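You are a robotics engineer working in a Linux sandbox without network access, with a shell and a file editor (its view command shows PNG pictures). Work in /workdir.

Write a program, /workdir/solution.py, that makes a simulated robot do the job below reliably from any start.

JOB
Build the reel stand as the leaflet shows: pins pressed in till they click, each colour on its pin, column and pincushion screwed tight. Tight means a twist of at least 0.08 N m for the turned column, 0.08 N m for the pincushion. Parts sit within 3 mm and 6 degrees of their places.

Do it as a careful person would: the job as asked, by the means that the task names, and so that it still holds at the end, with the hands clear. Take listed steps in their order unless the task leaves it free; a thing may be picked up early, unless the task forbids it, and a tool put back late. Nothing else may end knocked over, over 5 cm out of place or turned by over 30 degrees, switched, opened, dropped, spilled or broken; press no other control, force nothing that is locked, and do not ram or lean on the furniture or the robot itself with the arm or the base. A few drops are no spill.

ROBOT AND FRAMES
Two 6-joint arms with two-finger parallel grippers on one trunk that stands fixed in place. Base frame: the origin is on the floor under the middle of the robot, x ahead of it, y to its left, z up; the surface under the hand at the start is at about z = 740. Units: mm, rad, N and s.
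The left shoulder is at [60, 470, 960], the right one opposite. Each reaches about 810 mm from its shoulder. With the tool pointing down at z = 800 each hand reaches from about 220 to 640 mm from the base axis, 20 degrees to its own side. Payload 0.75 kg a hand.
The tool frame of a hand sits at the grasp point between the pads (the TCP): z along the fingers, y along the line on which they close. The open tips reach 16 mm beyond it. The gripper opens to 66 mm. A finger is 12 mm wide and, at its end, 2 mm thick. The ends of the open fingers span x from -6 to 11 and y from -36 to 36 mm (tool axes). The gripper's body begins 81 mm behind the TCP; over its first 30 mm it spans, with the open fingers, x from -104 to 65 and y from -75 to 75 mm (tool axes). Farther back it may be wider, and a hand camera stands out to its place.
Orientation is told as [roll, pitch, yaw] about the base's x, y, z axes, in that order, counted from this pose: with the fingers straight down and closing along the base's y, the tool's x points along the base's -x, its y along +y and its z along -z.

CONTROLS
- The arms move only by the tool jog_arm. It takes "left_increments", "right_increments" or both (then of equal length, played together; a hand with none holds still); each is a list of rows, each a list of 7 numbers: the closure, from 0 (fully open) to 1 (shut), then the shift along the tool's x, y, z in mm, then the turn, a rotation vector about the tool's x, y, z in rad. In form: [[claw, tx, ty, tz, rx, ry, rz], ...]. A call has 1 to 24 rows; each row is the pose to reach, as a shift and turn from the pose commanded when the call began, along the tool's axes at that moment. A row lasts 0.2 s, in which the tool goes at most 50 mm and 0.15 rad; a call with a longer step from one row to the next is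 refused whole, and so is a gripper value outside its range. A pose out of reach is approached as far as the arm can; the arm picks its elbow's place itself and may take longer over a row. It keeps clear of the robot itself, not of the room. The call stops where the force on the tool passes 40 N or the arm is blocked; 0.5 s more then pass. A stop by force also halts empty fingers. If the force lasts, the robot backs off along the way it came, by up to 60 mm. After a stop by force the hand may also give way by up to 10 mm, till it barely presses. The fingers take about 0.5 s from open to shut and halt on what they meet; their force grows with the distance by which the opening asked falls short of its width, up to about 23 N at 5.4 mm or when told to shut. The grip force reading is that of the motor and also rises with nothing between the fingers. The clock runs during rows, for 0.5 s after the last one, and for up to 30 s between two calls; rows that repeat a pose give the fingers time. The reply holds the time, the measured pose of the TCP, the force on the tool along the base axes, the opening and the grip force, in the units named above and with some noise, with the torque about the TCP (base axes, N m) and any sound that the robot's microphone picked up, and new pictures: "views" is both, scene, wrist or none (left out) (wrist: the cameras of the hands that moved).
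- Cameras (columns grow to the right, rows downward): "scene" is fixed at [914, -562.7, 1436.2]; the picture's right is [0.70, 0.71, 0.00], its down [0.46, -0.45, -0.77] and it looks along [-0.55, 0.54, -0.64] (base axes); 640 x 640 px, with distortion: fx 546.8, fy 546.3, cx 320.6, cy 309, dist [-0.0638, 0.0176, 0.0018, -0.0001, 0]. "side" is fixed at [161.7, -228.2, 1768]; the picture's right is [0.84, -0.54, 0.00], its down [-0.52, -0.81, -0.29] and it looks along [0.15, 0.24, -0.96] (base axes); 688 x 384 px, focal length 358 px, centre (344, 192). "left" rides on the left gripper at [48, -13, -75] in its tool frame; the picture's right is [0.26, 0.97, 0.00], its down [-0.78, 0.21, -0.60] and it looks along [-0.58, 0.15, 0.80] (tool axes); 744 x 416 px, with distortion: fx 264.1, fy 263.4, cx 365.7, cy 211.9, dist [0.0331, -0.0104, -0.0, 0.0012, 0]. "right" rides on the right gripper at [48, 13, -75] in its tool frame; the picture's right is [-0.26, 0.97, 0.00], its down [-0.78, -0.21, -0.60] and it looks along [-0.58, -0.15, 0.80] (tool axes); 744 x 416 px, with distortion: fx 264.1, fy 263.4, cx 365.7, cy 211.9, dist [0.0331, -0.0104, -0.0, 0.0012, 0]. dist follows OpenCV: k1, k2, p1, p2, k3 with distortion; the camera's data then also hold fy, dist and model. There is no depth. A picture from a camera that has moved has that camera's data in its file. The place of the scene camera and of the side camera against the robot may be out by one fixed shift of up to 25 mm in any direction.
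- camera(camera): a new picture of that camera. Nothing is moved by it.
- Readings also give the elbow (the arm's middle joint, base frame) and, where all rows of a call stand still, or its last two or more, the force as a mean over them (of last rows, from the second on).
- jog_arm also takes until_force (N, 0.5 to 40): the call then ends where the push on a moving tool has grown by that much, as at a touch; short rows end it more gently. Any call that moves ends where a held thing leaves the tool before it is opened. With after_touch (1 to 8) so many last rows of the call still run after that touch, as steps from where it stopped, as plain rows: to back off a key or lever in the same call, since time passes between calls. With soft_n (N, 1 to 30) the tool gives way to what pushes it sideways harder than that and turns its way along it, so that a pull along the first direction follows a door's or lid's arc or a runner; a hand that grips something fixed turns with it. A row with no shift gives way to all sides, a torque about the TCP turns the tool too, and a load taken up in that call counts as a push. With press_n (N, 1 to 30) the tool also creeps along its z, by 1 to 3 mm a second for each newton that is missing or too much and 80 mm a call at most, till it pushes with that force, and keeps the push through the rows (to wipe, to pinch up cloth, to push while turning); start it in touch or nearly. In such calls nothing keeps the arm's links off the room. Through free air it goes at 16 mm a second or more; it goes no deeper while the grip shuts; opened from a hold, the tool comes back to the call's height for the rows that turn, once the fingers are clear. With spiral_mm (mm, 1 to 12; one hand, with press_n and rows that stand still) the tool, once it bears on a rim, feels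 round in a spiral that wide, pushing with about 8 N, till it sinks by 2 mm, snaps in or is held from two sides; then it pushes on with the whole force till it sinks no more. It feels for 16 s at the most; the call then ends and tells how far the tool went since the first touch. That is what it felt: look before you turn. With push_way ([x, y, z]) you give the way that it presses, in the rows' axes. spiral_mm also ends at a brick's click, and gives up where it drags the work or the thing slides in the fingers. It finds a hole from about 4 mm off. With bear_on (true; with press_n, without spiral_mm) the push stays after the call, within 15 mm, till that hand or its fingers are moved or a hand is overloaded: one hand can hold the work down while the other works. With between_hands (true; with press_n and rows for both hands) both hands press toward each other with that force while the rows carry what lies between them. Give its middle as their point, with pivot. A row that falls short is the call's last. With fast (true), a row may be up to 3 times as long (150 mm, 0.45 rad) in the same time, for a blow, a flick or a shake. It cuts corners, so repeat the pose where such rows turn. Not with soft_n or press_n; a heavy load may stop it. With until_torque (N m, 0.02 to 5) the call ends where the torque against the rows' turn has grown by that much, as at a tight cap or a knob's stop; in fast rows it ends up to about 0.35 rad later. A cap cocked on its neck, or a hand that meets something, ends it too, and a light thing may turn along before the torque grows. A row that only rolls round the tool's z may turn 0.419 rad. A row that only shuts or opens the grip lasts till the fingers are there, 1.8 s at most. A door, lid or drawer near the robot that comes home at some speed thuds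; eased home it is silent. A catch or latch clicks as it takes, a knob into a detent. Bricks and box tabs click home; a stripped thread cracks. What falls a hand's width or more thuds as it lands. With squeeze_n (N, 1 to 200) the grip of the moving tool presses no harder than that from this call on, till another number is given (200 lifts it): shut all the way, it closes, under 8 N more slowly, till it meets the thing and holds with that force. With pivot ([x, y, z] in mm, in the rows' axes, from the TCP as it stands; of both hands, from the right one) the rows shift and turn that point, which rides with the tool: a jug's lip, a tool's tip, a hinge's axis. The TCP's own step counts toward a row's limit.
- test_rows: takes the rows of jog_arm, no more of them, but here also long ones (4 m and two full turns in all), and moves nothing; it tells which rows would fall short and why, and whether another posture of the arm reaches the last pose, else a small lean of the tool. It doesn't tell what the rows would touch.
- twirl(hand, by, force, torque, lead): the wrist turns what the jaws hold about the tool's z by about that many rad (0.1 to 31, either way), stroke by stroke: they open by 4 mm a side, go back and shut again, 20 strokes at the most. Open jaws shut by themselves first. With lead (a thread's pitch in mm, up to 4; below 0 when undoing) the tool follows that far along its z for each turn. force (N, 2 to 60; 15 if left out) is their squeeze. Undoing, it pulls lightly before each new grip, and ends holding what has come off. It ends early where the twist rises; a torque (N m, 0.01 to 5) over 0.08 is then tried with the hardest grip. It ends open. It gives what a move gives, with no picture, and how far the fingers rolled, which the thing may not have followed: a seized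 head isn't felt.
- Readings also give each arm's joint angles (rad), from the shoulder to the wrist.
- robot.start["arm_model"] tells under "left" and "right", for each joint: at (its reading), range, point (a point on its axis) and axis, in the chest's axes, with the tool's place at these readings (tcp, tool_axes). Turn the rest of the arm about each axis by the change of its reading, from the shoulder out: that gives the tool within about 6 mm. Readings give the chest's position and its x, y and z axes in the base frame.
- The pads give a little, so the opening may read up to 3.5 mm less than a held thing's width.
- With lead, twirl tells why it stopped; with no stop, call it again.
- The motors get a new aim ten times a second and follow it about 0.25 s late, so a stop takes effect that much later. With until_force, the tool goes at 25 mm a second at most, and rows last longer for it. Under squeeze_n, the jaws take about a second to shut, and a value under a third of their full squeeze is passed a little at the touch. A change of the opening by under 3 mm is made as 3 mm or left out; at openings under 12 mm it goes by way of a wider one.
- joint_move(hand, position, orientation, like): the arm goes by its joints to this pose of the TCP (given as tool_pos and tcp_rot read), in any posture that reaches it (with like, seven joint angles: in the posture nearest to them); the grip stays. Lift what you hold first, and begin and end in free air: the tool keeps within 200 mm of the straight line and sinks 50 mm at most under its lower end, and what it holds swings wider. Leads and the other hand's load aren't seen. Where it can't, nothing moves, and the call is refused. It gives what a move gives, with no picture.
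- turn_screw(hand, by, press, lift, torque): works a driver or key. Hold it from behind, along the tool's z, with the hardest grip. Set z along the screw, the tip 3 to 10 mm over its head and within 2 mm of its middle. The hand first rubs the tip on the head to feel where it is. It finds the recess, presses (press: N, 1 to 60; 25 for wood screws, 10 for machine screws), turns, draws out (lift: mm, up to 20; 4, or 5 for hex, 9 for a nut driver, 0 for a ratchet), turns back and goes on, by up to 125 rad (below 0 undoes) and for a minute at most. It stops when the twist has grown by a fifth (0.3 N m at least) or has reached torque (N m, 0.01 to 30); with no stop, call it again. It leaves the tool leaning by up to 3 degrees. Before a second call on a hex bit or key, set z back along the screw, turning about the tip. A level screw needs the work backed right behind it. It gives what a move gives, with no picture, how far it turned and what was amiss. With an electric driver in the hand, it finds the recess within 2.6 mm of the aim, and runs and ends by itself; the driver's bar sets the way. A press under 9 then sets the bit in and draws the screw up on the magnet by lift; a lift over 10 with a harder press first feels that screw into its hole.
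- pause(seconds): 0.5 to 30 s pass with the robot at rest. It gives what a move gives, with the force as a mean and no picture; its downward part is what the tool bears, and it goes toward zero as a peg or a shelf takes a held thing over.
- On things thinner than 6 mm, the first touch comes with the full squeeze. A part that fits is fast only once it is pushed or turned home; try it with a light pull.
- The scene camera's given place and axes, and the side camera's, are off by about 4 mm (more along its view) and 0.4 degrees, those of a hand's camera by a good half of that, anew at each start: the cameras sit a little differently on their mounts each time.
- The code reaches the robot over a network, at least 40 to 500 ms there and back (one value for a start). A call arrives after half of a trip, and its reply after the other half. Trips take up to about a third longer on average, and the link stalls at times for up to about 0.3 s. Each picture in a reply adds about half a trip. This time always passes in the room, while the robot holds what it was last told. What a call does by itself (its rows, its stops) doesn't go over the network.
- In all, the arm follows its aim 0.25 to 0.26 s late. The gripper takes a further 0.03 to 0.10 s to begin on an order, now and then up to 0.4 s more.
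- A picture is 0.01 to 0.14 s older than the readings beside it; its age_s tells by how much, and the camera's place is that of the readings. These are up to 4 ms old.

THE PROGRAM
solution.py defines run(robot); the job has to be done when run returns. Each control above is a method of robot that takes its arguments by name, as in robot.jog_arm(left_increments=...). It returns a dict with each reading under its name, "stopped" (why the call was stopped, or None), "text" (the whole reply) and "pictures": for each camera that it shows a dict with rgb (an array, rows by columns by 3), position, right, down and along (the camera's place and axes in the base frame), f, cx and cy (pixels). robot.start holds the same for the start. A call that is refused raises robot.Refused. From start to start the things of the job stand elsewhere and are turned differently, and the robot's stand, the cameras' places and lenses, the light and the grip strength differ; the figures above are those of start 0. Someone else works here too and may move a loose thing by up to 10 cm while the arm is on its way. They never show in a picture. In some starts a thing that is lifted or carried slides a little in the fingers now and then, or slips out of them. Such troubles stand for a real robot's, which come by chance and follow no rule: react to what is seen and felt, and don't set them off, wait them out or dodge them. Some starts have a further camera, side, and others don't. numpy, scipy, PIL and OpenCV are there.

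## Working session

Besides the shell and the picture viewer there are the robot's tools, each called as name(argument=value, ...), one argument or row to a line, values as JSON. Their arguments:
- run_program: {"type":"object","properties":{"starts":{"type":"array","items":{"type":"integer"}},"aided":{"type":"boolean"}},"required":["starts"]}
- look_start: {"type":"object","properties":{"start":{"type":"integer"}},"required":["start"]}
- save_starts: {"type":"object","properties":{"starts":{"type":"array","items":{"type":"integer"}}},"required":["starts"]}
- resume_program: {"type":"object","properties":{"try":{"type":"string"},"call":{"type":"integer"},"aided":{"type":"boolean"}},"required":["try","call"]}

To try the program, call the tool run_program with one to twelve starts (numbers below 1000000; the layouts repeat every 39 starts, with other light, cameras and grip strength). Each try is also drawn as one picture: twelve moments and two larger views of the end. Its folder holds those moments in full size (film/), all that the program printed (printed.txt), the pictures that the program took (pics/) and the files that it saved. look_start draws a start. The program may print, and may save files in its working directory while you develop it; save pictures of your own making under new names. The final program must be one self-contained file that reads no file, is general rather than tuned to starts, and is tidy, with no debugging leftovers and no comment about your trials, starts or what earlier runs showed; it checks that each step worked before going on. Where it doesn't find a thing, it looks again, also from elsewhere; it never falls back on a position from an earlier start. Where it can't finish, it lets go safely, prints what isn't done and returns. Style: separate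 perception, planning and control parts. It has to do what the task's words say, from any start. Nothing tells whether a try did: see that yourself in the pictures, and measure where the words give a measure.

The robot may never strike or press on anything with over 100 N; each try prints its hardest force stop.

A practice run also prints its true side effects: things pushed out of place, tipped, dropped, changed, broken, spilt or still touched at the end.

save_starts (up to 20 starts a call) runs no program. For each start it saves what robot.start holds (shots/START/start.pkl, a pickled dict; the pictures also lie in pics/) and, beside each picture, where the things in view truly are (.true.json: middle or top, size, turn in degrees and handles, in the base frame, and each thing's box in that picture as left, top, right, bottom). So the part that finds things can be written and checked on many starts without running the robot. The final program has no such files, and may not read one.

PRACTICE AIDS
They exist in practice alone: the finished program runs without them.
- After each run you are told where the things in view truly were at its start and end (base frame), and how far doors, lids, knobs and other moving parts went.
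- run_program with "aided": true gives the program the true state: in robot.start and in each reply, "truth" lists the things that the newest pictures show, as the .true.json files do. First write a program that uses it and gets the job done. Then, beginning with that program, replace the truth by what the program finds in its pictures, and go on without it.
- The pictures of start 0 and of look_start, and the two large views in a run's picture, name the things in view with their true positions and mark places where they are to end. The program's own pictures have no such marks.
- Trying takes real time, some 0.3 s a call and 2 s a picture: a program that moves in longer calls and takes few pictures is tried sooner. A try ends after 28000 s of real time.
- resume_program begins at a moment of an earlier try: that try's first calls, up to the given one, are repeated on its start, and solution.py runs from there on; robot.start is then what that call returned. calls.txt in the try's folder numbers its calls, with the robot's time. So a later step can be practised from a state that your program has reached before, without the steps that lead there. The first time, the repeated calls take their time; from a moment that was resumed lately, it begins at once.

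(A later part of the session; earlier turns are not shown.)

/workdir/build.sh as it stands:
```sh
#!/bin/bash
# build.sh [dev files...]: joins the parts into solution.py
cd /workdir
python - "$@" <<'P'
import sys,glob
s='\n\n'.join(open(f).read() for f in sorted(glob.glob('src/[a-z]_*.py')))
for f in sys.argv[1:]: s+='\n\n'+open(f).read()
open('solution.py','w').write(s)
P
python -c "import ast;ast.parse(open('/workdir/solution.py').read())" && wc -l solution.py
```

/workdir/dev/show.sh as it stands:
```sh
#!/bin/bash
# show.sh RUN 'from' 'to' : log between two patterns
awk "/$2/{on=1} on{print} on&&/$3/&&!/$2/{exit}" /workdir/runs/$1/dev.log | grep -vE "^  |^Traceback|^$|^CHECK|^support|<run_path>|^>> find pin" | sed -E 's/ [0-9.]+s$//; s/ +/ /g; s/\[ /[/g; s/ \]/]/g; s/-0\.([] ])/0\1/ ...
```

```bash
cd /workdir; f() { dev/show.sh $1 "$2" "$3" | grep -E "line_up|>> sink|held|plan_put|REFIT|PRINT" | sed -E 's/see . q[0-9.]+ n[0-9]+ tool\[[^]]*\]//; s/ entry.*//; s/yaw.*//; s/>> //; s/\| tier.*//' | tr '\n' ';' | sed 's/; *#/\n#/g' | cut -c1-220; echo; }; f 022_start257 '========== pin for the red' '========== column'; f 022_start250 '========== pink' '========== thimble'; f 021_start212 '========== pin for the green' '========== pin for the yellow'
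```

```text
#144  base[0.2 -1.1] | held err[-0.3 0.5 0.1] tilt 0/0 ;plan_put cost 0.1 pitch 15 arc 0
#145  base[0.6 -0.7] | held err[-0.6 -0.1 0.3] tilt 0/0 
#146  base[0.6 -0.7] | held err[-0.6 0.6 0] tilt 0/0 ;line_up miss[0.13 0.43 12.45] offset[0 0];sink pin 2 miss[-0.4 0.44 9.17]
#149  base[0.6 -0.8] | held err[-0.1 0.3 0.3] tilt 1/1 
#150  base[0.6 -0.7] | held err[0.3 0.1 0.3] tilt 0/1 ;line_up miss[0.58 -1.19 11.75] offset[0.6 -0.62];sink pin 2 miss[0.32 -0.66 10.3]
#156  base[0.6 -0.9] | held err[-0.3 0.8 0.1] tilt 0/1 
#157  base[0.6 -0.9] | held err[-0.7 -0.1 0.2] tilt 0/1 ;line_up miss[0.89 -0.16 11.75] offset[0.84 0.31];sink pin 2 miss[-0.04 0.46 9.65]
#160  base[0.8 -0.9] | held err[-0.4 0.7 0.2] tilt 1/0 
#161  base[0.6 -0.9] | held err[0.3 0.4 0.1] tilt 0/1 ;line_up miss[-0.45 -0.69 11.69] offset[-0.24 -0.92];sink pin 2 miss[-1.88 -0.34 10.34]
#166  base[0.7 -1.] | held err[-0.7 0.2 0.1] tilt 1/1 ;REFIT track_load pin 2 d[0.5 -1. 0.9] [-2.1 -1.3 0] err[-0.8 0.2 1.] tilt 2/1 
#167  base[1. -1.] | held err[-0.5 0.3 0.8] tilt 0/2 ;line_up miss[2.48 -1.22 12.52] offset[2.3 -0.15];sink pin 2 miss[2.5 -1.66 11.56]
#173  base[0.9 -1.1] | held err[-0.2 0.7 1.6] tilt 0/2 
#174  base[1.1 -1.1] | held err[0.1 0 0.9] tilt 0/1 ;line_up miss[2.08 1.04 11.6] offset[1.65 0.78];sink pin 2 miss[2.08 1.04 11.6]
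#176  base[1. -1.1] | held err[-0.1 0.3 0.9] tilt 1/2 
#177  base[1. -1.1] | held err[-0.6 0.1 1.7] tilt 0/1 ;line_up miss[2.21 -0.67 13.1] offset[1.01 0.16];sink pin 2 miss[1.9 -0.21 11.79]
#184  base[1.1 -1.3] | held err[-0.2 0.5 1.1] tilt 0/1 
#185  base[1. -1.2] | held err[0.2 0.2 1.1] tilt 0/2 ;line_up miss[-0.51 -0.89 12.15] offset[-0.84 -0.73];sink pin 2 miss[-0.01 -0.82 10.67]
#189  base[1.1 -1.3] | held err[0 0.3 1.2] tilt 0/2 ;PRINT pin for the red reel: the pin 2 does not go in;plan_put cost 0.3 pitch 12 arc 0;plan_put cost 0.3 pitch 12 arc 0
#192  base[0.7 -0.7] | held err[-0.2 -0.3 0.8] tilt 0/2 
#193  base[0.6 -0.7] | held err[-0.6 -0.3 0.7] tilt 0/2 ;line_up miss[-0.12 -0.45 11.27] offset[0 0];sink pin 2 miss[0.31 -0.44 2.12];

#453  base[-0.7 -0.4] | held err[-0.7 0.9 -3.4] tilt 88/90 ;plan_put cost 1.9 pitch 66 arc 0
#455  base[-0.7 -0.1] | held err[1.3 -1.4 -0.9] tilt 1/178 
#456  base[-0.8 -0.2] | held err[2.2 -1.3 -0.5] tilt 1/177 ;line_up miss[-0.77 0.06 21.87] offset[0 0];sink pink reel miss[0.92 0.63 19.79]
#461  base[-0.6 -0.4] | held err[1.4 -1.1 -1.2] tilt 0/178 
#462  base[-0.8 -0.3] | held err[2. -1.8 -0.4] tilt 0/178 ;line_up miss[-0.81 0.02 23.63] offset[-0.86 -0.51];sink pink reel miss[0.11 0.63 19.51]
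#466  base[-0.6 -0.6] | held err[0.9 -1. -0.7] tilt 0/178 
#467  base[-0.5 -0.4] | held err[1.6 -0.9 -0.9] tilt 0/178 ;line_up miss[-1.64 -2.15 23.12] offset[-1.31 -1.53];sink pink reel miss[0.05 -1.52 19.07]
#473  base[-0.5 -0.7] | held err[1.3 -1.1 -1.4] tilt 0/178 
#474  base[-0.5 -0.3] | held err[1.9 -1. -1.2] tilt 0/178 ;line_up miss[-1.98 -0.98 23.88] offset[-2.24 -0.37];sink pink reel miss[-1.47 -0.78 19.58]
#478  base[-0.6 -0.7] | held err[1.1 -1.4 -1.] tilt 0/178 
#479  base[-0.5 -0.4] | held err[1.7 -1.2 -1.3] tilt 0/178 ;line_up miss[-2.17 1.36 22.45] offset[-1.91 1.22];sink pink reel miss[-1.56 1.84 19.45]
#484  base[-0.5 -0.6] | held err[1.3 -1. -1.] tilt 0/178 
#485  base[-0.3 -0.5] | held err[1.9 -1.4 -1.] tilt 0/178 ;line_up miss[1.22 -0.76 25.33] offset[0.78 -0.9];sink pink reel miss[1.06 -0.89 17.01];

#55  base[0 -0.2] | held err[-0.7 -0.4 -0.2] tilt 0/0 ;plan_put cost 0.4 pitch 30 arc 0
#56  base[0.1 -0.2] | held err[-0.2 0 -0.8] tilt 0/0 
#57  base[0 -0.9] | held err[-0.3 -0.4 0.4] tilt 1/1 ;line_up miss[-0.84 -0.38 10.54] offset[0 0];sink pin 3 miss[1.93 2.01 9.64]
#64  base[0.1 -0.8] | held err[-0.4 -0.4 0.1] tilt 0/0 
#65  base[0.1 -0.8] | held err[-1. -0.1 0.3] tilt 0/0 ;line_up miss[-0.49 -0.27 12.31] offset[-0.96 -1.];sink pin 3 miss[1.17 1.39 9.6]
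#72  base[0.1 -0.7] | held err[-0.4 -0.5 -0.2] tilt 0/0 
#73  base[0.2 -0.8] | held err[-1. -0.5 -0.2] tilt 0/0 ;line_up miss[-0.82 -1.29 11.64] offset[-1.55 -1.69];sink pin 3 miss[-0.04 0.11 8.82]
#80  base[0.1 -0.8] | held err[-0.9 -0.8 -0.6] tilt 0/0 
#81  base[0.2 -0.8] | held err[-0.6 -0.5 -0.2] tilt 0/0 ;line_up miss[-2.4 -2.55 10.91] offset[-1.53 -2.35];sink pin 3 miss[-0.67 -0.86 9.57]
#88  base[0.2 -0.7] | held err[-0.7 -0.3 0] tilt 0/0 
#89  base[0.2 -0.8] | held err[-1.1 -0.4 -0.5] tilt 0/0 ;line_up miss[0.32 -1.36 13.71] offset[-0.39 -2.02];sink pin 3 miss[0.74 -1.91 9.58]
#96  base[0.1 -0.7] | held err[-0.8 0.1 0] tilt 0/1 
#97  base[0.2 -0.9] | held err[-0.8 -0.8 0.5] tilt 0/1 ;line_up miss[-0.65 -0.38 11.89] offset[-0.56 -1.06];sink pin 3 miss[1.36 0.65 9.9]
#104  base[0.2 -0.9] | held err[-0.4 -0.7 -0.3] tilt 0/0 
#105  base[0.2 -0.8] | held err[-0.6 -0.3 0.2] tilt 1/1 ;line_up miss[-2.97 -0.18 10.52] offset[-2.14 -0.69];sink pin 3 miss[-3.67 -1.08 9.32]
#111  base[0.2 -0.8] | held err[-1.1 -0.4 -0.4] tilt 0/1 
#112  base[0.3 -0.9] | held err[-0.3 0 -0.4] tilt 0/1 ;line_up miss[-1.51 -0.62 10.74] offset[-1.14 0.16];sink pin 3 miss[0 0.94 1.18];
```

```bash
cd /workdir && ./build.sh && python dev/names.py; wc -l solution.py; cmp solution.py v/plain_ctx9b.py && echo same; sed -n 1,260p solution.py
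```

```text
2286 solution.py
unused ['run']
unused methods/attrs []
unknown attrs ['BASE_PLAY', 'CELL', 'LASTING', 'LOCAL', 'TIER_PLAY', 'arc', 'arm', 'seen_at']
long lines []
2286 solution.py
same
"""Builds the reel stand with two arms.

The parts of the program: models (shapes of the parts, the hand and the arm), perception (fits the
models to pictures), planning (grips, routes and paths), control (moves the arms) and the job.

Lengths are in mm. Poses are 4x4 matrices in the board frame: its origin lies on the mat under the
middle of the stand's base, x points away from the robot, y to the robot's left and z up.
"""
import itertools
import re
from collections import Counter, namedtuple
from functools import partial

import cv2
import numpy as np
from numpy.linalg import inv
from scipy.sparse.csgraph import shortest_path
from scipy.spatial import ConvexHull
from scipy.spatial.transform import Rotation

cv2.setNumThreads(1)
UP = np.array([0., 0., 1.])
EYE = np.eye(3)


class Trouble(Exception):
    """A step did not work out."""


def rot(vector):
    return cv2.Rodrigues(np.asarray(vector, float))[0]


def rotvec(R):
    return Rotation.from_matrix(R).as_rotvec()


def norm(v):
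    return np.linalg.norm(v, axis=-1)


def unit(v):
    return v / np.maximum(norm(v), 1e-12)[..., None]


def skew(v):
    return np.cross(EYE, v)


def pose(R=EYE, p=(0, 0, 0)):
    T = np.eye(4)
    T[:3, :3], T[:3, 3] = R, p
    return T


def shift(x=0., y=0., z=0.):
    return pose(p=(x, y, z))


def spin(angle):
    return pose(rot(UP * angle))


def carry(T, points):
    return np.asarray(points, float) @ T[:3, :3].T + T[:3, 3]


def nudge(T, twist):
    """T shifted by twist[:3] and turned about its own origin by twist[3:]."""
    return pose(rot(twist[3:]) @ T[:3, :3], T[:3, 3] + twist[:3])


def twist_between(start, end):
    return np.r_[end[:3, 3] - start[:3, 3], rotvec(end[:3, :3] @ start[:3, :3].T)]


def swing(a, b):
    """The least rotation that takes the unit vector a to b."""
    axis = np.cross(a, b)
    return rot(unit(axis) * np.arctan2(norm(axis), a @ b))


def spread(shifts, turns, axes=EYE, pivot=(0, 0, 0)):
    """Covariance of a twist, from its deviations along and about the axes through a pivot."""
    A = np.block([[axes, skew(np.asarray(pivot, float)) @ axes], [np.zeros((3, 3)), axes]])
    A = A * np.r_[np.broadcast_to(shifts, 3), np.broadcast_to(turns, 3)]
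    return A @ A.T




# ======================================================================================= MODELS

COLOURS = dict(
    mat=(100, 120, 150), table=(139, 121, 101), room=(130, 130, 135), oak=(119, 88, 70),
    walnut=(84, 63, 54), beech=(135, 116, 92), brass=(145, 120, 54), dark=(29, 16, 10),
    velvet=(90, 46, 65), red=(133, 47, 59), yellow=(162, 142, 66), green=(81, 130, 94),
    blue=(72, 110, 184), pink=(172, 95, 135), purple=(110, 85, 160), orange=(156, 99, 61),
    paper=(200, 207, 230), finger=(24, 24, 26), polished=(100, 80, 34),
    shade=(52, 50, 50), mirror=(-1, -1, -1))


class Lathe:
    """A turned solid. The profile lists (radius, height, colour up to the next point)."""

    def __init__(self, profile, at=(0, 0)):
        self.profile = np.array([point[:2] for point in profile], float)
        self.colours = np.array([COLOURS[point[2]] for point in profile[:-1]], float)
        self.at = np.array([*at, 0.])
        middle = (self.profile[:, 1].min() + self.profile[:, 1].max()) / 2
        self.centre = self.at + UP * middle
        self.radius = norm(self.profile - [0, middle]).max()
        self.steps = np.diff(self.profile, axis=0)
        self.normals = unit(self.steps[:, ::-1] * [1, -1])
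        soft = ((self.normals[1:] * self.normals[:-1]).sum(1) > .8)[:, None]
        blend = unit(self.normals[1:] + self.normals[:-1])
        self.shading = np.array([np.vstack([self.normals[0], np.where(soft, blend, self.normals[1:])]),
                                 np.vstack([np.where(soft, blend, self.normals[:-1]), self.normals[-1]])])

    def cast(self, eye, rays):
        """Distance, normal and colour where each ray first meets the solid."""
        eye = eye - self.at
        (r, z), (dr, dz) = self.profile[:-1].T, self.steps.T
        flat = np.abs(dz) < 1e-6
        slope = dr / np.where(flat, 1, dz)
        r_eye, rise = r + slope * (eye[2] - z), rays[:, 2:]
        a = (rays[:, :2] ** 2).sum(1)[:, None] - (slope * rise) ** 2
        b = (rays[:, :2] @ eye[:2])[:, None] - r_eye * slope * rise
        c = eye[:2] @ eye[:2] - r_eye ** 2
        with np.errstate(invalid='ignore', divide='ignore'):
            far = np.where(flat, (z - eye[2]) / rise, (-b - np.sign(dz) * np.sqrt(b * b - a * c)) / a)
            r_hit = np.hypot(eye[0] + far * rays[:, :1], eye[1] + far * rays[:, 1:2])
            share = np.where(flat, (r_hit - r) / dr, (eye[2] + far * rise - z) / dz)
            far = np.where((share >= 0) & (share <= 1) & (far > 0), far, np.inf)
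        first, far = far.argmin(1), far.min(1)
        share = np.clip(np.nan_to_num(share[np.arange(len(far)), first]), 0, 1)[:, None]
        normal = unit((1 - share) * self.shading[0, first] + share * self.shading[1, first])
        outward = unit(eye[:2] + np.minimum(far, 1e6)[:, None] * rays[:, :2])
        return far, np.c_[outward * normal[:, :1], normal[:, 1]], self.colours[first]

    def edges(self, eye, pitch):
        """Points and tangents along the rims and the outline, about pitch radians apart."""
        pitch *= max(norm(eye - self.centre), 40)
        eye = eye - self.at
        points, tangents = [], []
        for r, z in self.profile[self.profile[:, 0] > 0]:
            n = int(np.clip(2 * np.pi * r / pitch, 10, 90))
            a = (np.arange(n) + .5) * 2 * np.pi / n
            points.append(np.c_[r * np.cos(a), r * np.sin(a), np.full(n, z)])
            tangents.append(np.c_[-np.sin(a), np.cos(a), np.zeros(n)])
        for (r, z), (dr, dz), (nr, nz) in zip(self.profile, self.steps, self.normals):
            n = int(np.hypot(dr, dz) / pitch + .5)
            grazing = (r - (eye[2] - z) * nz / max(nr, .1)) / (norm(eye[:2]) + 1e-9)
            if nr > .1 and n and abs(grazing) < 1:
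                share = (np.arange(n) + .5) / n
                for a in np.arctan2(eye[1], eye[0]) + np.arccos(grazing) * np.array([1, -1]):
                    points.append(np.c_[np.outer(r + share * dr, [np.cos(a), np.sin(a)]), z + share * dz])
                    tangents.append(np.tile([dr * np.cos(a), dr * np.sin(a), dz], (n, 1)))
        return np.vstack(points) + self.at, unit(np.vstack(tangents))

    def skin(self):
        """Points all over the surface."""
        rings = []
        for start, step in zip(self.profile, self.steps):
            for r, z in start + np.outer(np.arange(0, 1, 1 / np.ceil(norm(step) / 7)), step):
                a = np.linspace(0, 2 * np.pi, int(r) + 3, endpoint=False)
                rings.append(np.c_[r * np.cos(a), r * np.sin(a), np.full(len(a), z)])
        return np.vstack(rings) + self.at


class Hull:
    """A convex solid, given by its corners. A vague one shows no edges to rely on."""

    def __init__(self, corners, colour='dark', vague=False):
        self.corners, self.colour, self.vague = np.array(corners, float), COLOURS[colour], vague
        hull = ConvexHull(self.corners)
        self.planes = np.unique(hull.equations.round(6), axis=0)
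        self.centre = (self.corners.min(0) + self.corners.max(0)) / 2
        self.radius = norm(self.corners - self.centre).max()
        self.tops = self.corners[hull.simplices[hull.equations[:, 2] > .3]]
        self.lines = [self.corners[np.delete(face, k)] for i, face in enumerate(hull.simplices)
                      for k, j in enumerate(hull.neighbors[i])
                      if j > i and hull.equations[i, :3] @ hull.equations[j, :3] < .999]

    def cast(self, eye, rays):
        rate = rays @ self.planes[:, :3].T
        with np.errstate(invalid='ignore', divide='ignore'):
            crossing = -(self.planes[:, :3] @ eye + self.planes[:, 3]) / rate
        enter, leave = np.where(rate < 0, crossing, -np.inf), np.where(rate >= 0, crossing, np.inf).min(1)
        far = np.where((enter.max(1) > 0) & (enter.max(1) < leave), enter.max(1), np.inf)
        return far, self.planes[enter.argmax(1), :3], np.tile(np.array(self.colour, float), (len(rays), 1))

    def edges(self, eye, pitch):
        points, tangents = [np.zeros((0, 3))], [np.zeros((0, 3))]
        for a, b in [] if self.vague else self.lines:
            way = unit(b - a)
            foot = (eye - a) @ way
            off = max(norm(eye - a - foot * way), 40)
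            first, last = np.arctan(-foot / off), np.arctan((norm(b - a) - foot) / off)
            n = int((last - first) / pitch + .5)
            along = foot + off * np.tan(first + (last - first) * (np.arange(n) + .5) / max(n, 1))
            points.append(a + along[:, None] * way)
            tangents.append(np.tile(way, (n, 1)))
        return np.vstack(points), np.vstack(tangents)

    def skin(self):
        """Points all over the faces that look upward, as far as they stand above the mat."""
        points = [np.zeros((0, 3))]
        for a, b, c in self.tops:
            for p, q in np.linspace((a, b), (c, c), int(max(norm(c - a), norm(c - b)) / 9) + 2):
                points.append(np.linspace(p, q, int(norm(q - p) / 9) + 2))
        points = np.vstack(points)
        return points[points[:, 2] > 1]

    def distance(self, points):
        """No more than each point's distance from the solid; below zero inside."""
        return (points @ self.planes[:, :3].T + self.planes[:, 3]).max(-1)


def box(xs, ys, zs, colour='dark', vague=False):
    return Hull(list(itertools.product(xs, ys, zs)), colour, vague)


class Body:
    """A rigid thing: its solids, its pose T (None while not known) and that pose's covariance."""

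    def __init__(self, name, solids, T=None):
        self.name, self.solids, self.T, self.cov = name, solids, T, None
        self.skin = np.vstack([solid.skin() for solid in solids])


class Part(Body):
    """A round part. Its origin is the middle of its underside and z is its axis.

    The pads take it at grip_height, where it is grip_width across. A two-way part may go either
    end up; a keyed one has to end at one turn about its axis. While it is missing, hint is the pose
    at which it was last seen or suspected.
    """

    def __init__(self, name, solids, grip_height, grip_width, two_way=False, keyed=False):
        super().__init__(name, solids)
        self.radius, self.height = solids[0].profile.max(0)
        self.grip_height, self.grip_width, self.two_way, self.keyed = grip_height, grip_width, two_way, keyed
        self.slim, self.can_lie = self.radius < 5, self.height > 2 * self.radius
        self.shiny, self.hint = (solids[0].colours < 0).any(), None

    @property
    def middle(self):
        return carry(self.T, UP * self.height / 2)

    def flipped(self, T):
        return T @ pose(np.diag([-1., 1., -1.]), UP * self.height)


TABLE_TOP = 740.                        # in the robot's base frame
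MAT_X, MAT_Y, MAT_THICKNESS = (-204.5, 114.7), (-379.8, 379.8), 6.
BASE_TOP, BOSS_TOP, STUD_TOP, HOLDER_TOP = 15., 24.7, 27.8, 12.
SHOULDER_OF_COLUMN, TIER_TOP, PEG_CIRCLE, HUB_TOP = 76.1, 4.7, 36.8, 37.6
BRASS_PEG_TOP, WOODEN_PEG_TOP = 25.3, 17.1
PIN_SEAT, COLUMN_SEAT, TIER_SEAT = 16.1, 16.2, 92.3      # heights of their undersides once they are home
```

```bash
cd /workdir && sed -n 260,620p solution.py
```

```text
PIN_SEAT, COLUMN_SEAT, TIER_SEAT = 16.1, 16.2, 92.3      # heights of their undersides once they are home
HOLDERS = [(50, 150 + 55 * k) for k in range(4)]
EASEL_HALF_WIDTH = 212

# The leaflet's plan, as signs of x and y from the middle of the stand.
LARGE_REELS = dict(red=(-1, 1), yellow=(-1, -1), green=(1, 1), blue=(1, -1))
SMALL_REELS = dict(pink=(-1, 1), purple=(-1, -1), orange=(1, -1))
THIMBLE_CORNER = (1, 1)


def socket_at(corner):
    return np.array(corner) * 45.


def peg_at(corner):
    return np.array(corner) * PEG_CIRCLE / np.sqrt(2)


def floor_at(points, border=0.):
    """Height of the stand's base, the mat or the table under the points."""
    x, y = points[..., 0], points[..., 1]
    on_mat = (x > MAT_X[0] - border) & (x < MAT_X[1] + border) & (np.abs(y) < MAT_Y[1] + border)
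    on_base = np.maximum(np.abs(x), np.abs(y)) < 70 + border
    return np.where(on_base, BASE_TOP, np.where(on_mat, 0., -MAT_THICKNESS))


def make_board():
    solids = [box(MAT_X, MAT_Y, (-MAT_THICKNESS, 0), 'mat'),
              box((-250, 520), (-900, 900), (-40, -MAT_THICKNESS), 'table', vague=True)]
    for a, b in LARGE_REELS.values():
        solids += [box((a * 71.1, a * 77.7), (b * 56.8, b * 77.7), (0, 5.8), 'beech'),
                   box((a * 56.8, a * 71.1), (b * 71.1, b * 77.7), (0, 5.8), 'beech')]
    holder = [(9.9, 0, 'beech'), (9.9, HOLDER_TOP, 'beech'), (3.4, HOLDER_TOP, 'dark'), (3.4, .1, 'dark'), (0, .1)]
    return Body('board', solids + [Lathe(holder, at) for at in HOLDERS], pose())


def make_base():
    slab = [(a * r, b * r, z) for a, b in LARGE_REELS.values()
            for r, z in ((69.9, 0), (69.9, BASE_TOP - 1), (69.1, BASE_TOP))]
    stud = [(2.7, BASE_TOP, 'brass'), (2.7, STUD_TOP - .8, 'brass'), (1.9, STUD_TOP, 'brass'), (0, STUD_TOP)]
    boss = [(12.4, BASE_TOP, 'walnut'), (12.4, BOSS_TOP - .4, 'walnut'), (12, BOSS_TOP, 'walnut'),
            (3.33, BOSS_TOP, 'dark'), (3.33, 16, 'dark'), (0, 16)]
    plate = box((-64, -52), (-22.3, 22.3), (BASE_TOP - 1, BASE_TOP + .05), 'brass')
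    bosses = [Lathe(boss, socket_at(corner)) for corner in LARGE_REELS.values()]
    return Body('base', [Hull(slab, 'oak'), plate, Lathe(stud)] + bosses, pose())


def make_easel():
    section = (0, -MAT_THICKNESS), (152, 258), (190, -MAT_THICKNESS)
    corners = [(x, y, z) for y in (-EASEL_HALF_WIDTH, EASEL_HALF_WIDTH) for x, z in section]
    return Body('easel', [Hull(corners, 'paper', vague=True)])


def make_pin(name):
    profile = [(0, 0), (2.3, 0), (3, .7), (3, 53.9), (1.5, 57), (0, 57)]
    return Part(name, [Lathe([(*point, 'polished') for point in profile])], 25, 6)


def make_reel(colour):
    r, h, thread, label_out, label_in, bore, grip = ((16.8, 41.9, 15.7, 14.9, 4.9, 3.4, 31) if colour in LARGE_REELS
                                                     else (11.3, 27.9, 10.2, 9.5, 4.4, 3, 19))
    profile = [(bore, 0, 'beech'), (label_in, 0, colour), (label_out, 0, 'beech'), (r, 0, 'beech'),
               (r, 3.3, 'beech'), (thread, 3.3, colour), (thread, h - 3.3, 'beech'), (r, h - 3.3, 'beech'),
               (r, h, 'beech'), (label_out, h, colour), (label_in, h, 'beech'), (bore, h, 'dark'), (bore, 0)]
    return Part(colour + ' reel', [Lathe(profile)], grip, 2 * r, two_way=True)


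def make_column():
    wood = [(0, 0), (13.9, 0), (13.9, 3), (10.8, 9.5), (10.7, 14.4), (8.5, 19.7), (12.25, 30.2), (12.25, 58), (8.9, 66),
            (12.8, 71.2), (12.8, SHOULDER_OF_COLUMN)]
    rod = [(2.85, SHOULDER_OF_COLUMN, 'brass'), (2.85, 122, 'brass'), (1.85, 123, 'brass'), (0, 123)]
    return Part('column', [Lathe([(*point, 'walnut') for point in wood] + rod)], 52, 24.5)


def make_tier():
    disc = [(0, 0, 'oak'), (51.9, 0, 'oak'), (51.9, TIER_TOP, 'oak'), (10.9, TIER_TOP, 'oak'),
            (10.9, HUB_TOP, 'oak'), (3.45, HUB_TOP, 'dark'), (3.45, 1, 'dark'), (0, 1)]
    brass = [(2.3, TIER_TOP, 'brass'), (2.3, BRASS_PEG_TOP - 1, 'brass'), (1.3, BRASS_PEG_TOP, 'brass'),
             (0, BRASS_PEG_TOP)]
    wooden = [(5.8, TIER_TOP, 'beech'), (5.8, WOODEN_PEG_TOP - .7, 'beech'), (5.1, WOODEN_PEG_TOP, 'beech'),
              (0, WOODEN_PEG_TOP)]
    pegs = [Lathe(brass, peg_at(corner)) for corner in SMALL_REELS.values()] + [Lathe(wooden, peg_at(THIMBLE_CORNER))]
    return Part('upper tier', [Lathe(disc)] + pegs, 26, 22.2, keyed=True)


def make_thimble():
    profile = [(0, 3, 'shade'), (7.3, 3, 'shade'), (7.3, 0, 'mirror'), (9, 0, 'mirror'), (9, 2.1, 'mirror'),
               (8.2, 2.4, 'mirror'), (6.4, 20.2, 'mirror'), (3.6, 21.5, 'mirror'), (0, 22)]
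    return Part('thimble', [Lathe(profile)], 14, 15)


def make_cushion():
    profile = [(0, 0, 'walnut'), (10.5, 0, 'walnut'), (10.5, 12, 'walnut'), (23.7, 12, 'walnut'),
               (23.7, 22.4, 'walnut'), (20.9, 22.4, 'velvet'), (22.1, 27, 'velvet'), (20.3, 30.9, 'velvet'),
               (18, 34.9, 'velvet'), (12.5, 37.4, 'velvet'), (0, 40)]
    return Part('pincushion', [Lathe(profile)], 19.5, 47.4)


# The hand, in the tool frame. A finger's y counts from half the opening.
FULL_OPENING = 66.
PAD = np.array([4., 0., 10.])
DOWN = np.diag([-1., 1., -1.])
FINGER_TIP = [(-1.3, 0, 15.8), (10.5, 0, 16.2), (-1.3, 2.3, 15.5), (8.7, 2.4, 15.5),
              (-24.3, 6.4, -48.4), (-24.3, 27, -46), (21, 27, -46), (22, 6.4, -48)]
FINGER_KNUCKLE = [(16.3 + 11 * np.cos(a), y, -49.5 + 11 * np.sin(a))
                  for a in np.arange(12) * np.pi / 6 for y in (7, 27)]
FINGER_ROOT = list(itertools.product((-26, 18.3), (7, 28), (-81, -47.5)))
FINGER_LINES = np.array([[(9.48, 4.22, 11.29), (15.26, 16.59, -17.33)],
                         [(-2.66, .37, 11.95), (-23.19, 6.04, -45.2)],
                         [(7.33, .1, 16.22), (.95, -.04, 15.95)]])
FINGER = Hull(FINGER_TIP), Hull(FINGER_ROOT + list(itertools.product((28,), (7, 28), (-58, -40))))
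PALM = (box((-104, 65), (-75, 75), (-111, -81)), box((30, 65), (-35, 35), (-81, -68)),
        Hull(list(itertools.product((-110, 70), (-75, 75), (-111,))) +
             list(itertools.product((-40, 40), (-45, 45), (-235,)))))
PALM_OUTLINE = np.vstack([np.linspace(*line, 4) for hull in PALM for line in hull.lines])
OPEN_HAND = np.vstack([PALM_OUTLINE] + [(np.linspace(*line, 8) + (0, FULL_OPENING / 2, 0)) * (1, side, 1)
                                        for hull in FINGER for line in hull.lines for side in (1, -1)])


def make_fingers(opening, tool):
    return Body('fingers', [Hull(np.add(corners, (0, opening / 2, 0)) * (1, side, 1), 'finger', vague=True)
                            for corners in (FINGER_TIP, FINGER_KNUCKLE, FINGER_ROOT) for side in (1, -1)], tool)


def camera_mount(side):
    """The hand camera's nominal pose in the tool frame; side is 1 on the right and -1 on the left."""
    axes = [[-.2561 * side, -.7758, -.5767], [.9667, -.2055 * side, -.1528 * side], [0, -.5966, .8026]]
    return pose(Rotation.from_matrix(axes).as_matrix(), (47.72, 12.63 * side, -75.15))


# The arm, from its shoulder: waist, shoulder, elbow, forearm roll, wrist pitch and wrist roll.
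UPPER_ARM, FOREARM, HAND_LENGTH = np.array([59.55, 0, 300]), 300., 199.7
ELBOW_STRAIGHT = np.arctan2(UPPER_ARM[0], UPPER_ARM[2])
FLANGE_TO_TOOL = np.array([[0, 0, 1.], [0, 1, 0], [-1, 0, 0]])
PLATFORM_EDGE = (127., -127.)           # x and z of the front edge of what the arms stand on


def forward(q):
    """The tool's pose from the shoulder, and the joints' axes and points on them."""
    waist = rot((0, 0, q[0]))
    elbow = waist @ rot((0, q[1], 0)) @ UPPER_ARM
    forearm = waist @ rot((0, q[1] + q[2] - np.pi / 2, 0))
    wrist = elbow + FOREARM * forearm[:, 0]
    hand = forearm @ rot((q[3], 0, 0)) @ rot((0, q[4], 0))
    axes = np.array([UP, waist[:, 1], waist[:, 1], forearm[:, 0], hand[:, 1], hand[:, 0]])
    points = np.array([np.zeros(3), np.zeros(3), elbow, wrist, wrist, wrist])
    return pose(hand @ rot((q[5], 0, 0)) @ FLANGE_TO_TOOL, wrist + HAND_LENGTH * hand[:, 0]), axes, points


def inverse(T):
    """The joints that put the tool at T (one pose or a stack); not numbers where it is out of reach."""
    wrist = T[..., :3, 3] - HAND_LENGTH * T[..., :3, 2]
    upper = norm(UPPER_ARM)
    with np.errstate(invalid='ignore'):
        bend = np.arccos((norm(wrist) ** 2 - upper ** 2 - FOREARM ** 2) / (2 * upper * FOREARM))
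    waist = np.arctan2(wrist[..., 1], wrist[..., 0])
    lean = (np.arctan2(norm(wrist[..., :2]), wrist[..., 2]) -
            np.arctan2(FOREARM * np.sin(bend), upper + FOREARM * np.cos(bend)))
    c, s, cw, sw = np.sin(lean + bend), -np.cos(lean + bend), np.cos(waist), np.sin(waist)
    forearm = np.stack([np.stack([cw * c, sw * c, -s], -1), np.stack([-sw, cw, 0 * cw], -1),
                        np.stack([cw * s, sw * s, c], -1)], -2)
    M = forearm @ T[..., :3, :3] @ FLANGE_TO_TOOL.T
    return np.stack([waist, lean - ELBOW_STRAIGHT, bend + ELBOW_STRAIGHT, np.arctan2(M[..., 1, 0], -M[..., 2, 0]),
                     np.arccos(np.clip(M[..., 0, 0], -1, 1)), np.arctan2(M[..., 0, 1], M[..., 0, 2])], -1)




# =================================================================================== PERCEPTION

OPPONENTS = np.array([[.25, .35, .2], [1., -1., 0], [.5, .5, -1.]], np.float32).T
PROFILE_STEP, PROFILE_HALF = .5, 10     # profiles across an edge: pixels a sample, samples a side
COLOUR_CAP = .33                        # colours farther apart than this are simply different


def hue(rgb):
    """Colour features that change little with the light."""
    logs = np.log(np.maximum(rgb, 0) + 10)
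    return np.stack([logs[..., 0] - logs[..., 1], logs[..., 2] - logs[..., 1], .22 * logs[..., 1]], -1)


def tones(rgb):
    return rgb @ OPPONENTS


def colour_gap(a, b):
    return np.minimum(norm(a - b), COLOUR_CAP)


def mirrored(rays, normals, place):
    """The colours of dull steel at this place: it shows the ceiling or the ground, and is tinted by the ground."""
    level = floor_at(place)
    ground = np.array(COLOURS['oak' if level > 0 else 'table' if level < 0 else 'mat'])
    skyward = .5 + .5 * np.tanh(2.5 * (rays[:, 2:] - 2 * (rays * normals).sum(1)[:, None] * normals[:, 2:]) + .2)
    return skyward * (105 + .5 * ground) + (1 - skyward) * (18 + .62 * ground)


class Picture:
    """An undistorted picture with its camera's pose T; blind marks pixels that show nothing of use."""

    def __init__(self, shot):
        self.f, self.centre = shot['f'], np.array([shot['cx'], shot['cy']])
        self.size = np.array(shot['rgb'].shape[1::-1])
        ideal = np.array([[self.f, 0, shot['cx']], [0, self.f, shot['cy']], [0, 0, 1]])
        lens = ideal.copy()
        lens[1, 1] = shot.get('fy', self.f)
        u, v = cv2.initUndistortRectifyMap(lens, np.array(shot.get('dist', np.zeros(5)), float), None, ideal,
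                                           tuple(self.size), cv2.CV_32FC1)
        self.rgb = cv2.remap(shot['rgb'].astype(np.float32), u, v, cv2.INTER_CUBIC, borderMode=cv2.BORDER_REPLICATE)
        self.blind = (u < 2) | (v < 2) | (u > self.size[0] - 3) | (v > self.size[1] - 3)
        axes = Rotation.from_matrix(np.c_[shot['right'], shot['down'], shot['along']]).as_matrix()
        self.T, self.smooth = pose(axes, shot['position']), self.blurred(.7)

    @property
    def eye(self):
        return self.T[:3, 3]

    def pixels(self, local):
        return local[..., :2] / np.maximum(local[..., 2:], 2) * self.f + self.centre

    def project(self, points):
        return self.pixels(carry(inv(self.T), points))

    def rays(self, uv):
        return unit(np.concatenate([(uv - self.centre) / self.f, np.ones(uv.shape[:-1] + (1,))], -1)) @ self.T[:3, :3].T

    def shows(self, uv, border=3):
        inside = ((uv > border) & (uv < self.size - 1 - border)).all(-1)
        at = np.where(inside[..., None], uv, 0).round().astype(int)
        return inside & ~self.blind[at[..., 1], at[..., 0]]

    def sample(self, uv, image=None):
        uv = uv.astype(np.float32)
        return cv2.remap(self.rgb if image is None else image, uv[..., 0], uv[..., 1], cv2.INTER_LINEAR,
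                         borderMode=cv2.BORDER_REPLICATE)

    def grid(self, step, low=(0, 0), high=None):
        high = self.size if high is None else high
        return np.dstack(np.meshgrid(np.arange(low[0], high[0], step), np.arange(low[1], high[1], step)))

    def render(self, bodies, uv):
        """Depth, index of the body and colour that the models give at these pixels."""
        shape, rays = uv.shape[:-1], self.rays(uv.reshape(-1, 2))
        depth, who = np.full(len(rays), np.inf), np.full(len(rays), -1)
        colour = np.tile(np.array(COLOURS['room'], float), (len(rays), 1))
        for i, body in enumerate(bodies):
            R = body.T[:3, :3]
            eye = (self.eye - body.T[:3, 3]) @ R
            for solid in body.solids:
                to_centre = R @ (solid.centre - eye)
                beyond = to_centre @ to_centre - solid.radius ** 2
                k = np.flatnonzero(rays @ to_centre > (np.sqrt(beyond) if beyond > 0 else -np.inf))
                if len(k):
                    far, normal, paint = solid.cast(eye, rays[k] @ R)
                    nearer = far < depth[k]
                    k, normal, paint = k[nearer], normal[nearer] @ R.T, paint[nearer]
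                    colour[k] = paint * (.62 + .38 * np.maximum(normal[:, 2:], -.3))
                    if (paint < 0).any():
                        colour[k] = np.where(paint < 0, mirrored(rays[k], normal, body.T[:3, 3]), colour[k])
                    depth[k], who[k] = far[nearer], i
        return depth.reshape(shape), who.reshape(shape), colour.reshape(shape + (3,))

    def open_to(self, points, bodies):
        """Which of the points the picture shows with none of the bodies well in front of them."""
        uv = self.project(points)
        return self.shows(uv) & (self.render(bodies, uv)[0] > norm(points - self.eye) - 25)

    def balance(self, bodies):
        """Scales the colours so that the mat and the table come out as in the models."""
        uv = self.grid(9)
        depth, who, colour = self.render(bodies, uv)
        place = self.eye + self.rays(uv) * np.minimum(depth, 1e4)[..., None]
        floor = (who == 0) & self.shows(uv) & (place[..., 0] < 140) & (np.abs(place[..., 1]) < 440)
        mat = floor & (place[..., 2] > -1)
        use = mat if mat.sum() > 60 else floor
        if use.sum() > 20:
            self.rgb *= np.median(colour[use] / np.maximum(self.sample(uv)[use], 1), axis=0).astype(np.float32)
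            self.smooth = self.blurred(.7)

    def outline(self, points, margin):
        """The pixels within margin of the points' convex outline."""
        mask = np.zeros(self.blind.shape, np.uint8)
        cv2.fillConvexPoly(mask, cv2.convexHull(self.project(points).round().astype(np.int32)), 1)
        return cv2.dilate(mask, cv2.getStructuringElement(cv2.MORPH_ELLIPSE, (2 * margin + 1,) * 2)) > 0

    def hide(self, fingers, load=None):
        """Makes the picture blind to the fingers, but not to the top of a slim load between them."""
        hidden = np.any([self.outline(carry(fingers.T, hull.corners), 4) for hull in fingers.solids], axis=0)
        if load and load.slim:
            hidden &= ~self.outline(carry(load.T, load.skin[load.skin[:, 2] > load.height - 1]), 6)
        self.blind |= hidden

    def blurred(self, sigma):
        return tones(cv2.GaussianBlur(self.rgb, (0, 0), sigma))


class Edges:
    """Points on the edges that the wanted bodies should show, each with the colour profile across it."""

    def __init__(self, picture, bodies, wanted=None, pitch=5):
        found = [(np.zeros((0, 3)), np.zeros((0, 3)), np.zeros(0, int))]
        for i, body in enumerate(bodies):
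            local = inv(picture.T) @ body.T
            for solid in body.solids if wanted is None or body in wanted else []:
                centre = carry(local, solid.centre)
                if (np.abs(centre[:2]) - 1.8 * solid.radius < .55 * centre[2] * picture.size / picture.f).all():
                    points, tangents = solid.edges(inv(local)[:3, 3], pitch / picture.f)
                    found.append((carry(local, points), tangents @ local[:3, :3].T, np.full(len(points), i)))
        points, tangents, who = (np.concatenate(column) for column in zip(*found))
        uv = picture.pixels(points)
        across = unit(tangents[:, :2] * points[:, 2:] - points[:, :2] * tangents[:, 2:])[:, ::-1] * [1, -1]
        k = np.flatnonzero((points[:, 2] > 15) & picture.shows(uv, 6))
        depth, _, colour = picture.render(bodies, uv[k, None] + across[k, None] * np.array([[-.2], [.2]]))
        far = norm(points[k])
        k = k[(np.abs(depth.min(1) - far) < .012 * far + 1) & (norm(tones(colour[:, 0] - colour[:, 1])) > 10)]
        self.points, self.who, self.uv, self.across = points[k], who[k], uv[k], across[k]
        at = (np.arange(2 * PROFILE_HALF) - PROFILE_HALF + .5) * PROFILE_STEP
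        between = (at[1:] + at[:-1]) / 2
        blur = np.exp(-.5 * ((between[:, None] - between) / 1.3) ** 2) * PROFILE_STEP / (1.3 * np.sqrt(2 * np.pi))
        colour = picture.render(bodies, self.uv[:, None] + self.across[:, None] * at[:, None])[2]
        self.profile = blur @ np.diff(tones(colour), axis=1)
        self.window = np.exp(-.5 * (between / 2.2) ** 2)

    def search(self, picture, reach):
        """Finds the places across each edge, within reach pixels, that look like its profile."""
        n = int(reach / PROFILE_STEP)
        at = (np.arange(2 * (PROFILE_HALF + n)) - PROFILE_HALF - n + .5) * PROFILE_STEP
        line, along = self.uv[:, None] + self.across[:, None] * at[:, None], self.across[:, None, ::-1] * [-1, 1]
        seen = np.diff(sum(picture.sample(line + k * along, picture.smooth) for k in (-1.3, 0, 1.3)) / 3, axis=1)
        slide = np.lib.stride_tricks.sliding_window_view
        weighted = (self.profile * self.window[:, None]).astype(np.float32)
        cross = np.einsum('ndci,nic->nd', slide(seen, len(self.window), axis=1), weighted)
        expected = (weighted * self.profile).sum((1, 2))[:, None]
        present = slide((seen ** 2).sum(2), len(self.window), axis=1) @ self.window
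        score = cross / np.sqrt(expected * (present + .02 * expected + 3) + 1e-9)
        score *= np.minimum(1, (6 * expected / np.maximum(present, 1e-6)) ** .25)
        a, b, c = score[:, :-2], score[:, 1:-1], score[:, 2:]
        peak = (b > a) & (b >= c) & (b > .45)
        fine = np.where(peak, .5 * (a - c) / np.minimum(a - 2 * b + c, -1e-6), 0)
        self.peak_at, self.peak = (np.arange(1 - n, n) + fine) * PROFILE_STEP, np.where(peak, (b - .45) / .55, 0)
        self.trust = np.clip(np.sqrt(expected[:, 0]) / 7, .15, 1)

    def match(self, offsets, width):
        """For each edge the best place near its offset, and how good it is."""
        merit = self.peak * np.exp(-.5 * ((self.peak_at - offsets[:, None]) / width) ** 2)
        return self.peak_at[np.arange(len(merit)), merit.argmax(1)], merit.max(1)

    def jacobian(self, picture, origin):
        """How far each edge moves across itself for a twist about origin."""
        depth = self.points[:, 2:]
        rate = np.c_[self.across, -(self.across * self.points[:, :2]).sum(1) / depth[:, 0]] * picture.f / depth
        rate = rate @ picture.T[:3, :3].T
        return np.c_[rate, np.cross(carry(picture.T, self.points) - origin, rate)]


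Fit = namedtuple('Fit', 'quality camera_cov covs counts qualities')


def fit(picture, bodies, camera_cov=None, free=None, riders=(), wanted=None, reaches=(8, 4, 2.5), holders=None):
    """Moves the camera and the free bodies (a dict of covariances) till the models' edges lie on the
    picture's. The riders move with the camera, and the bodies in the dict holders with their holders."""
```

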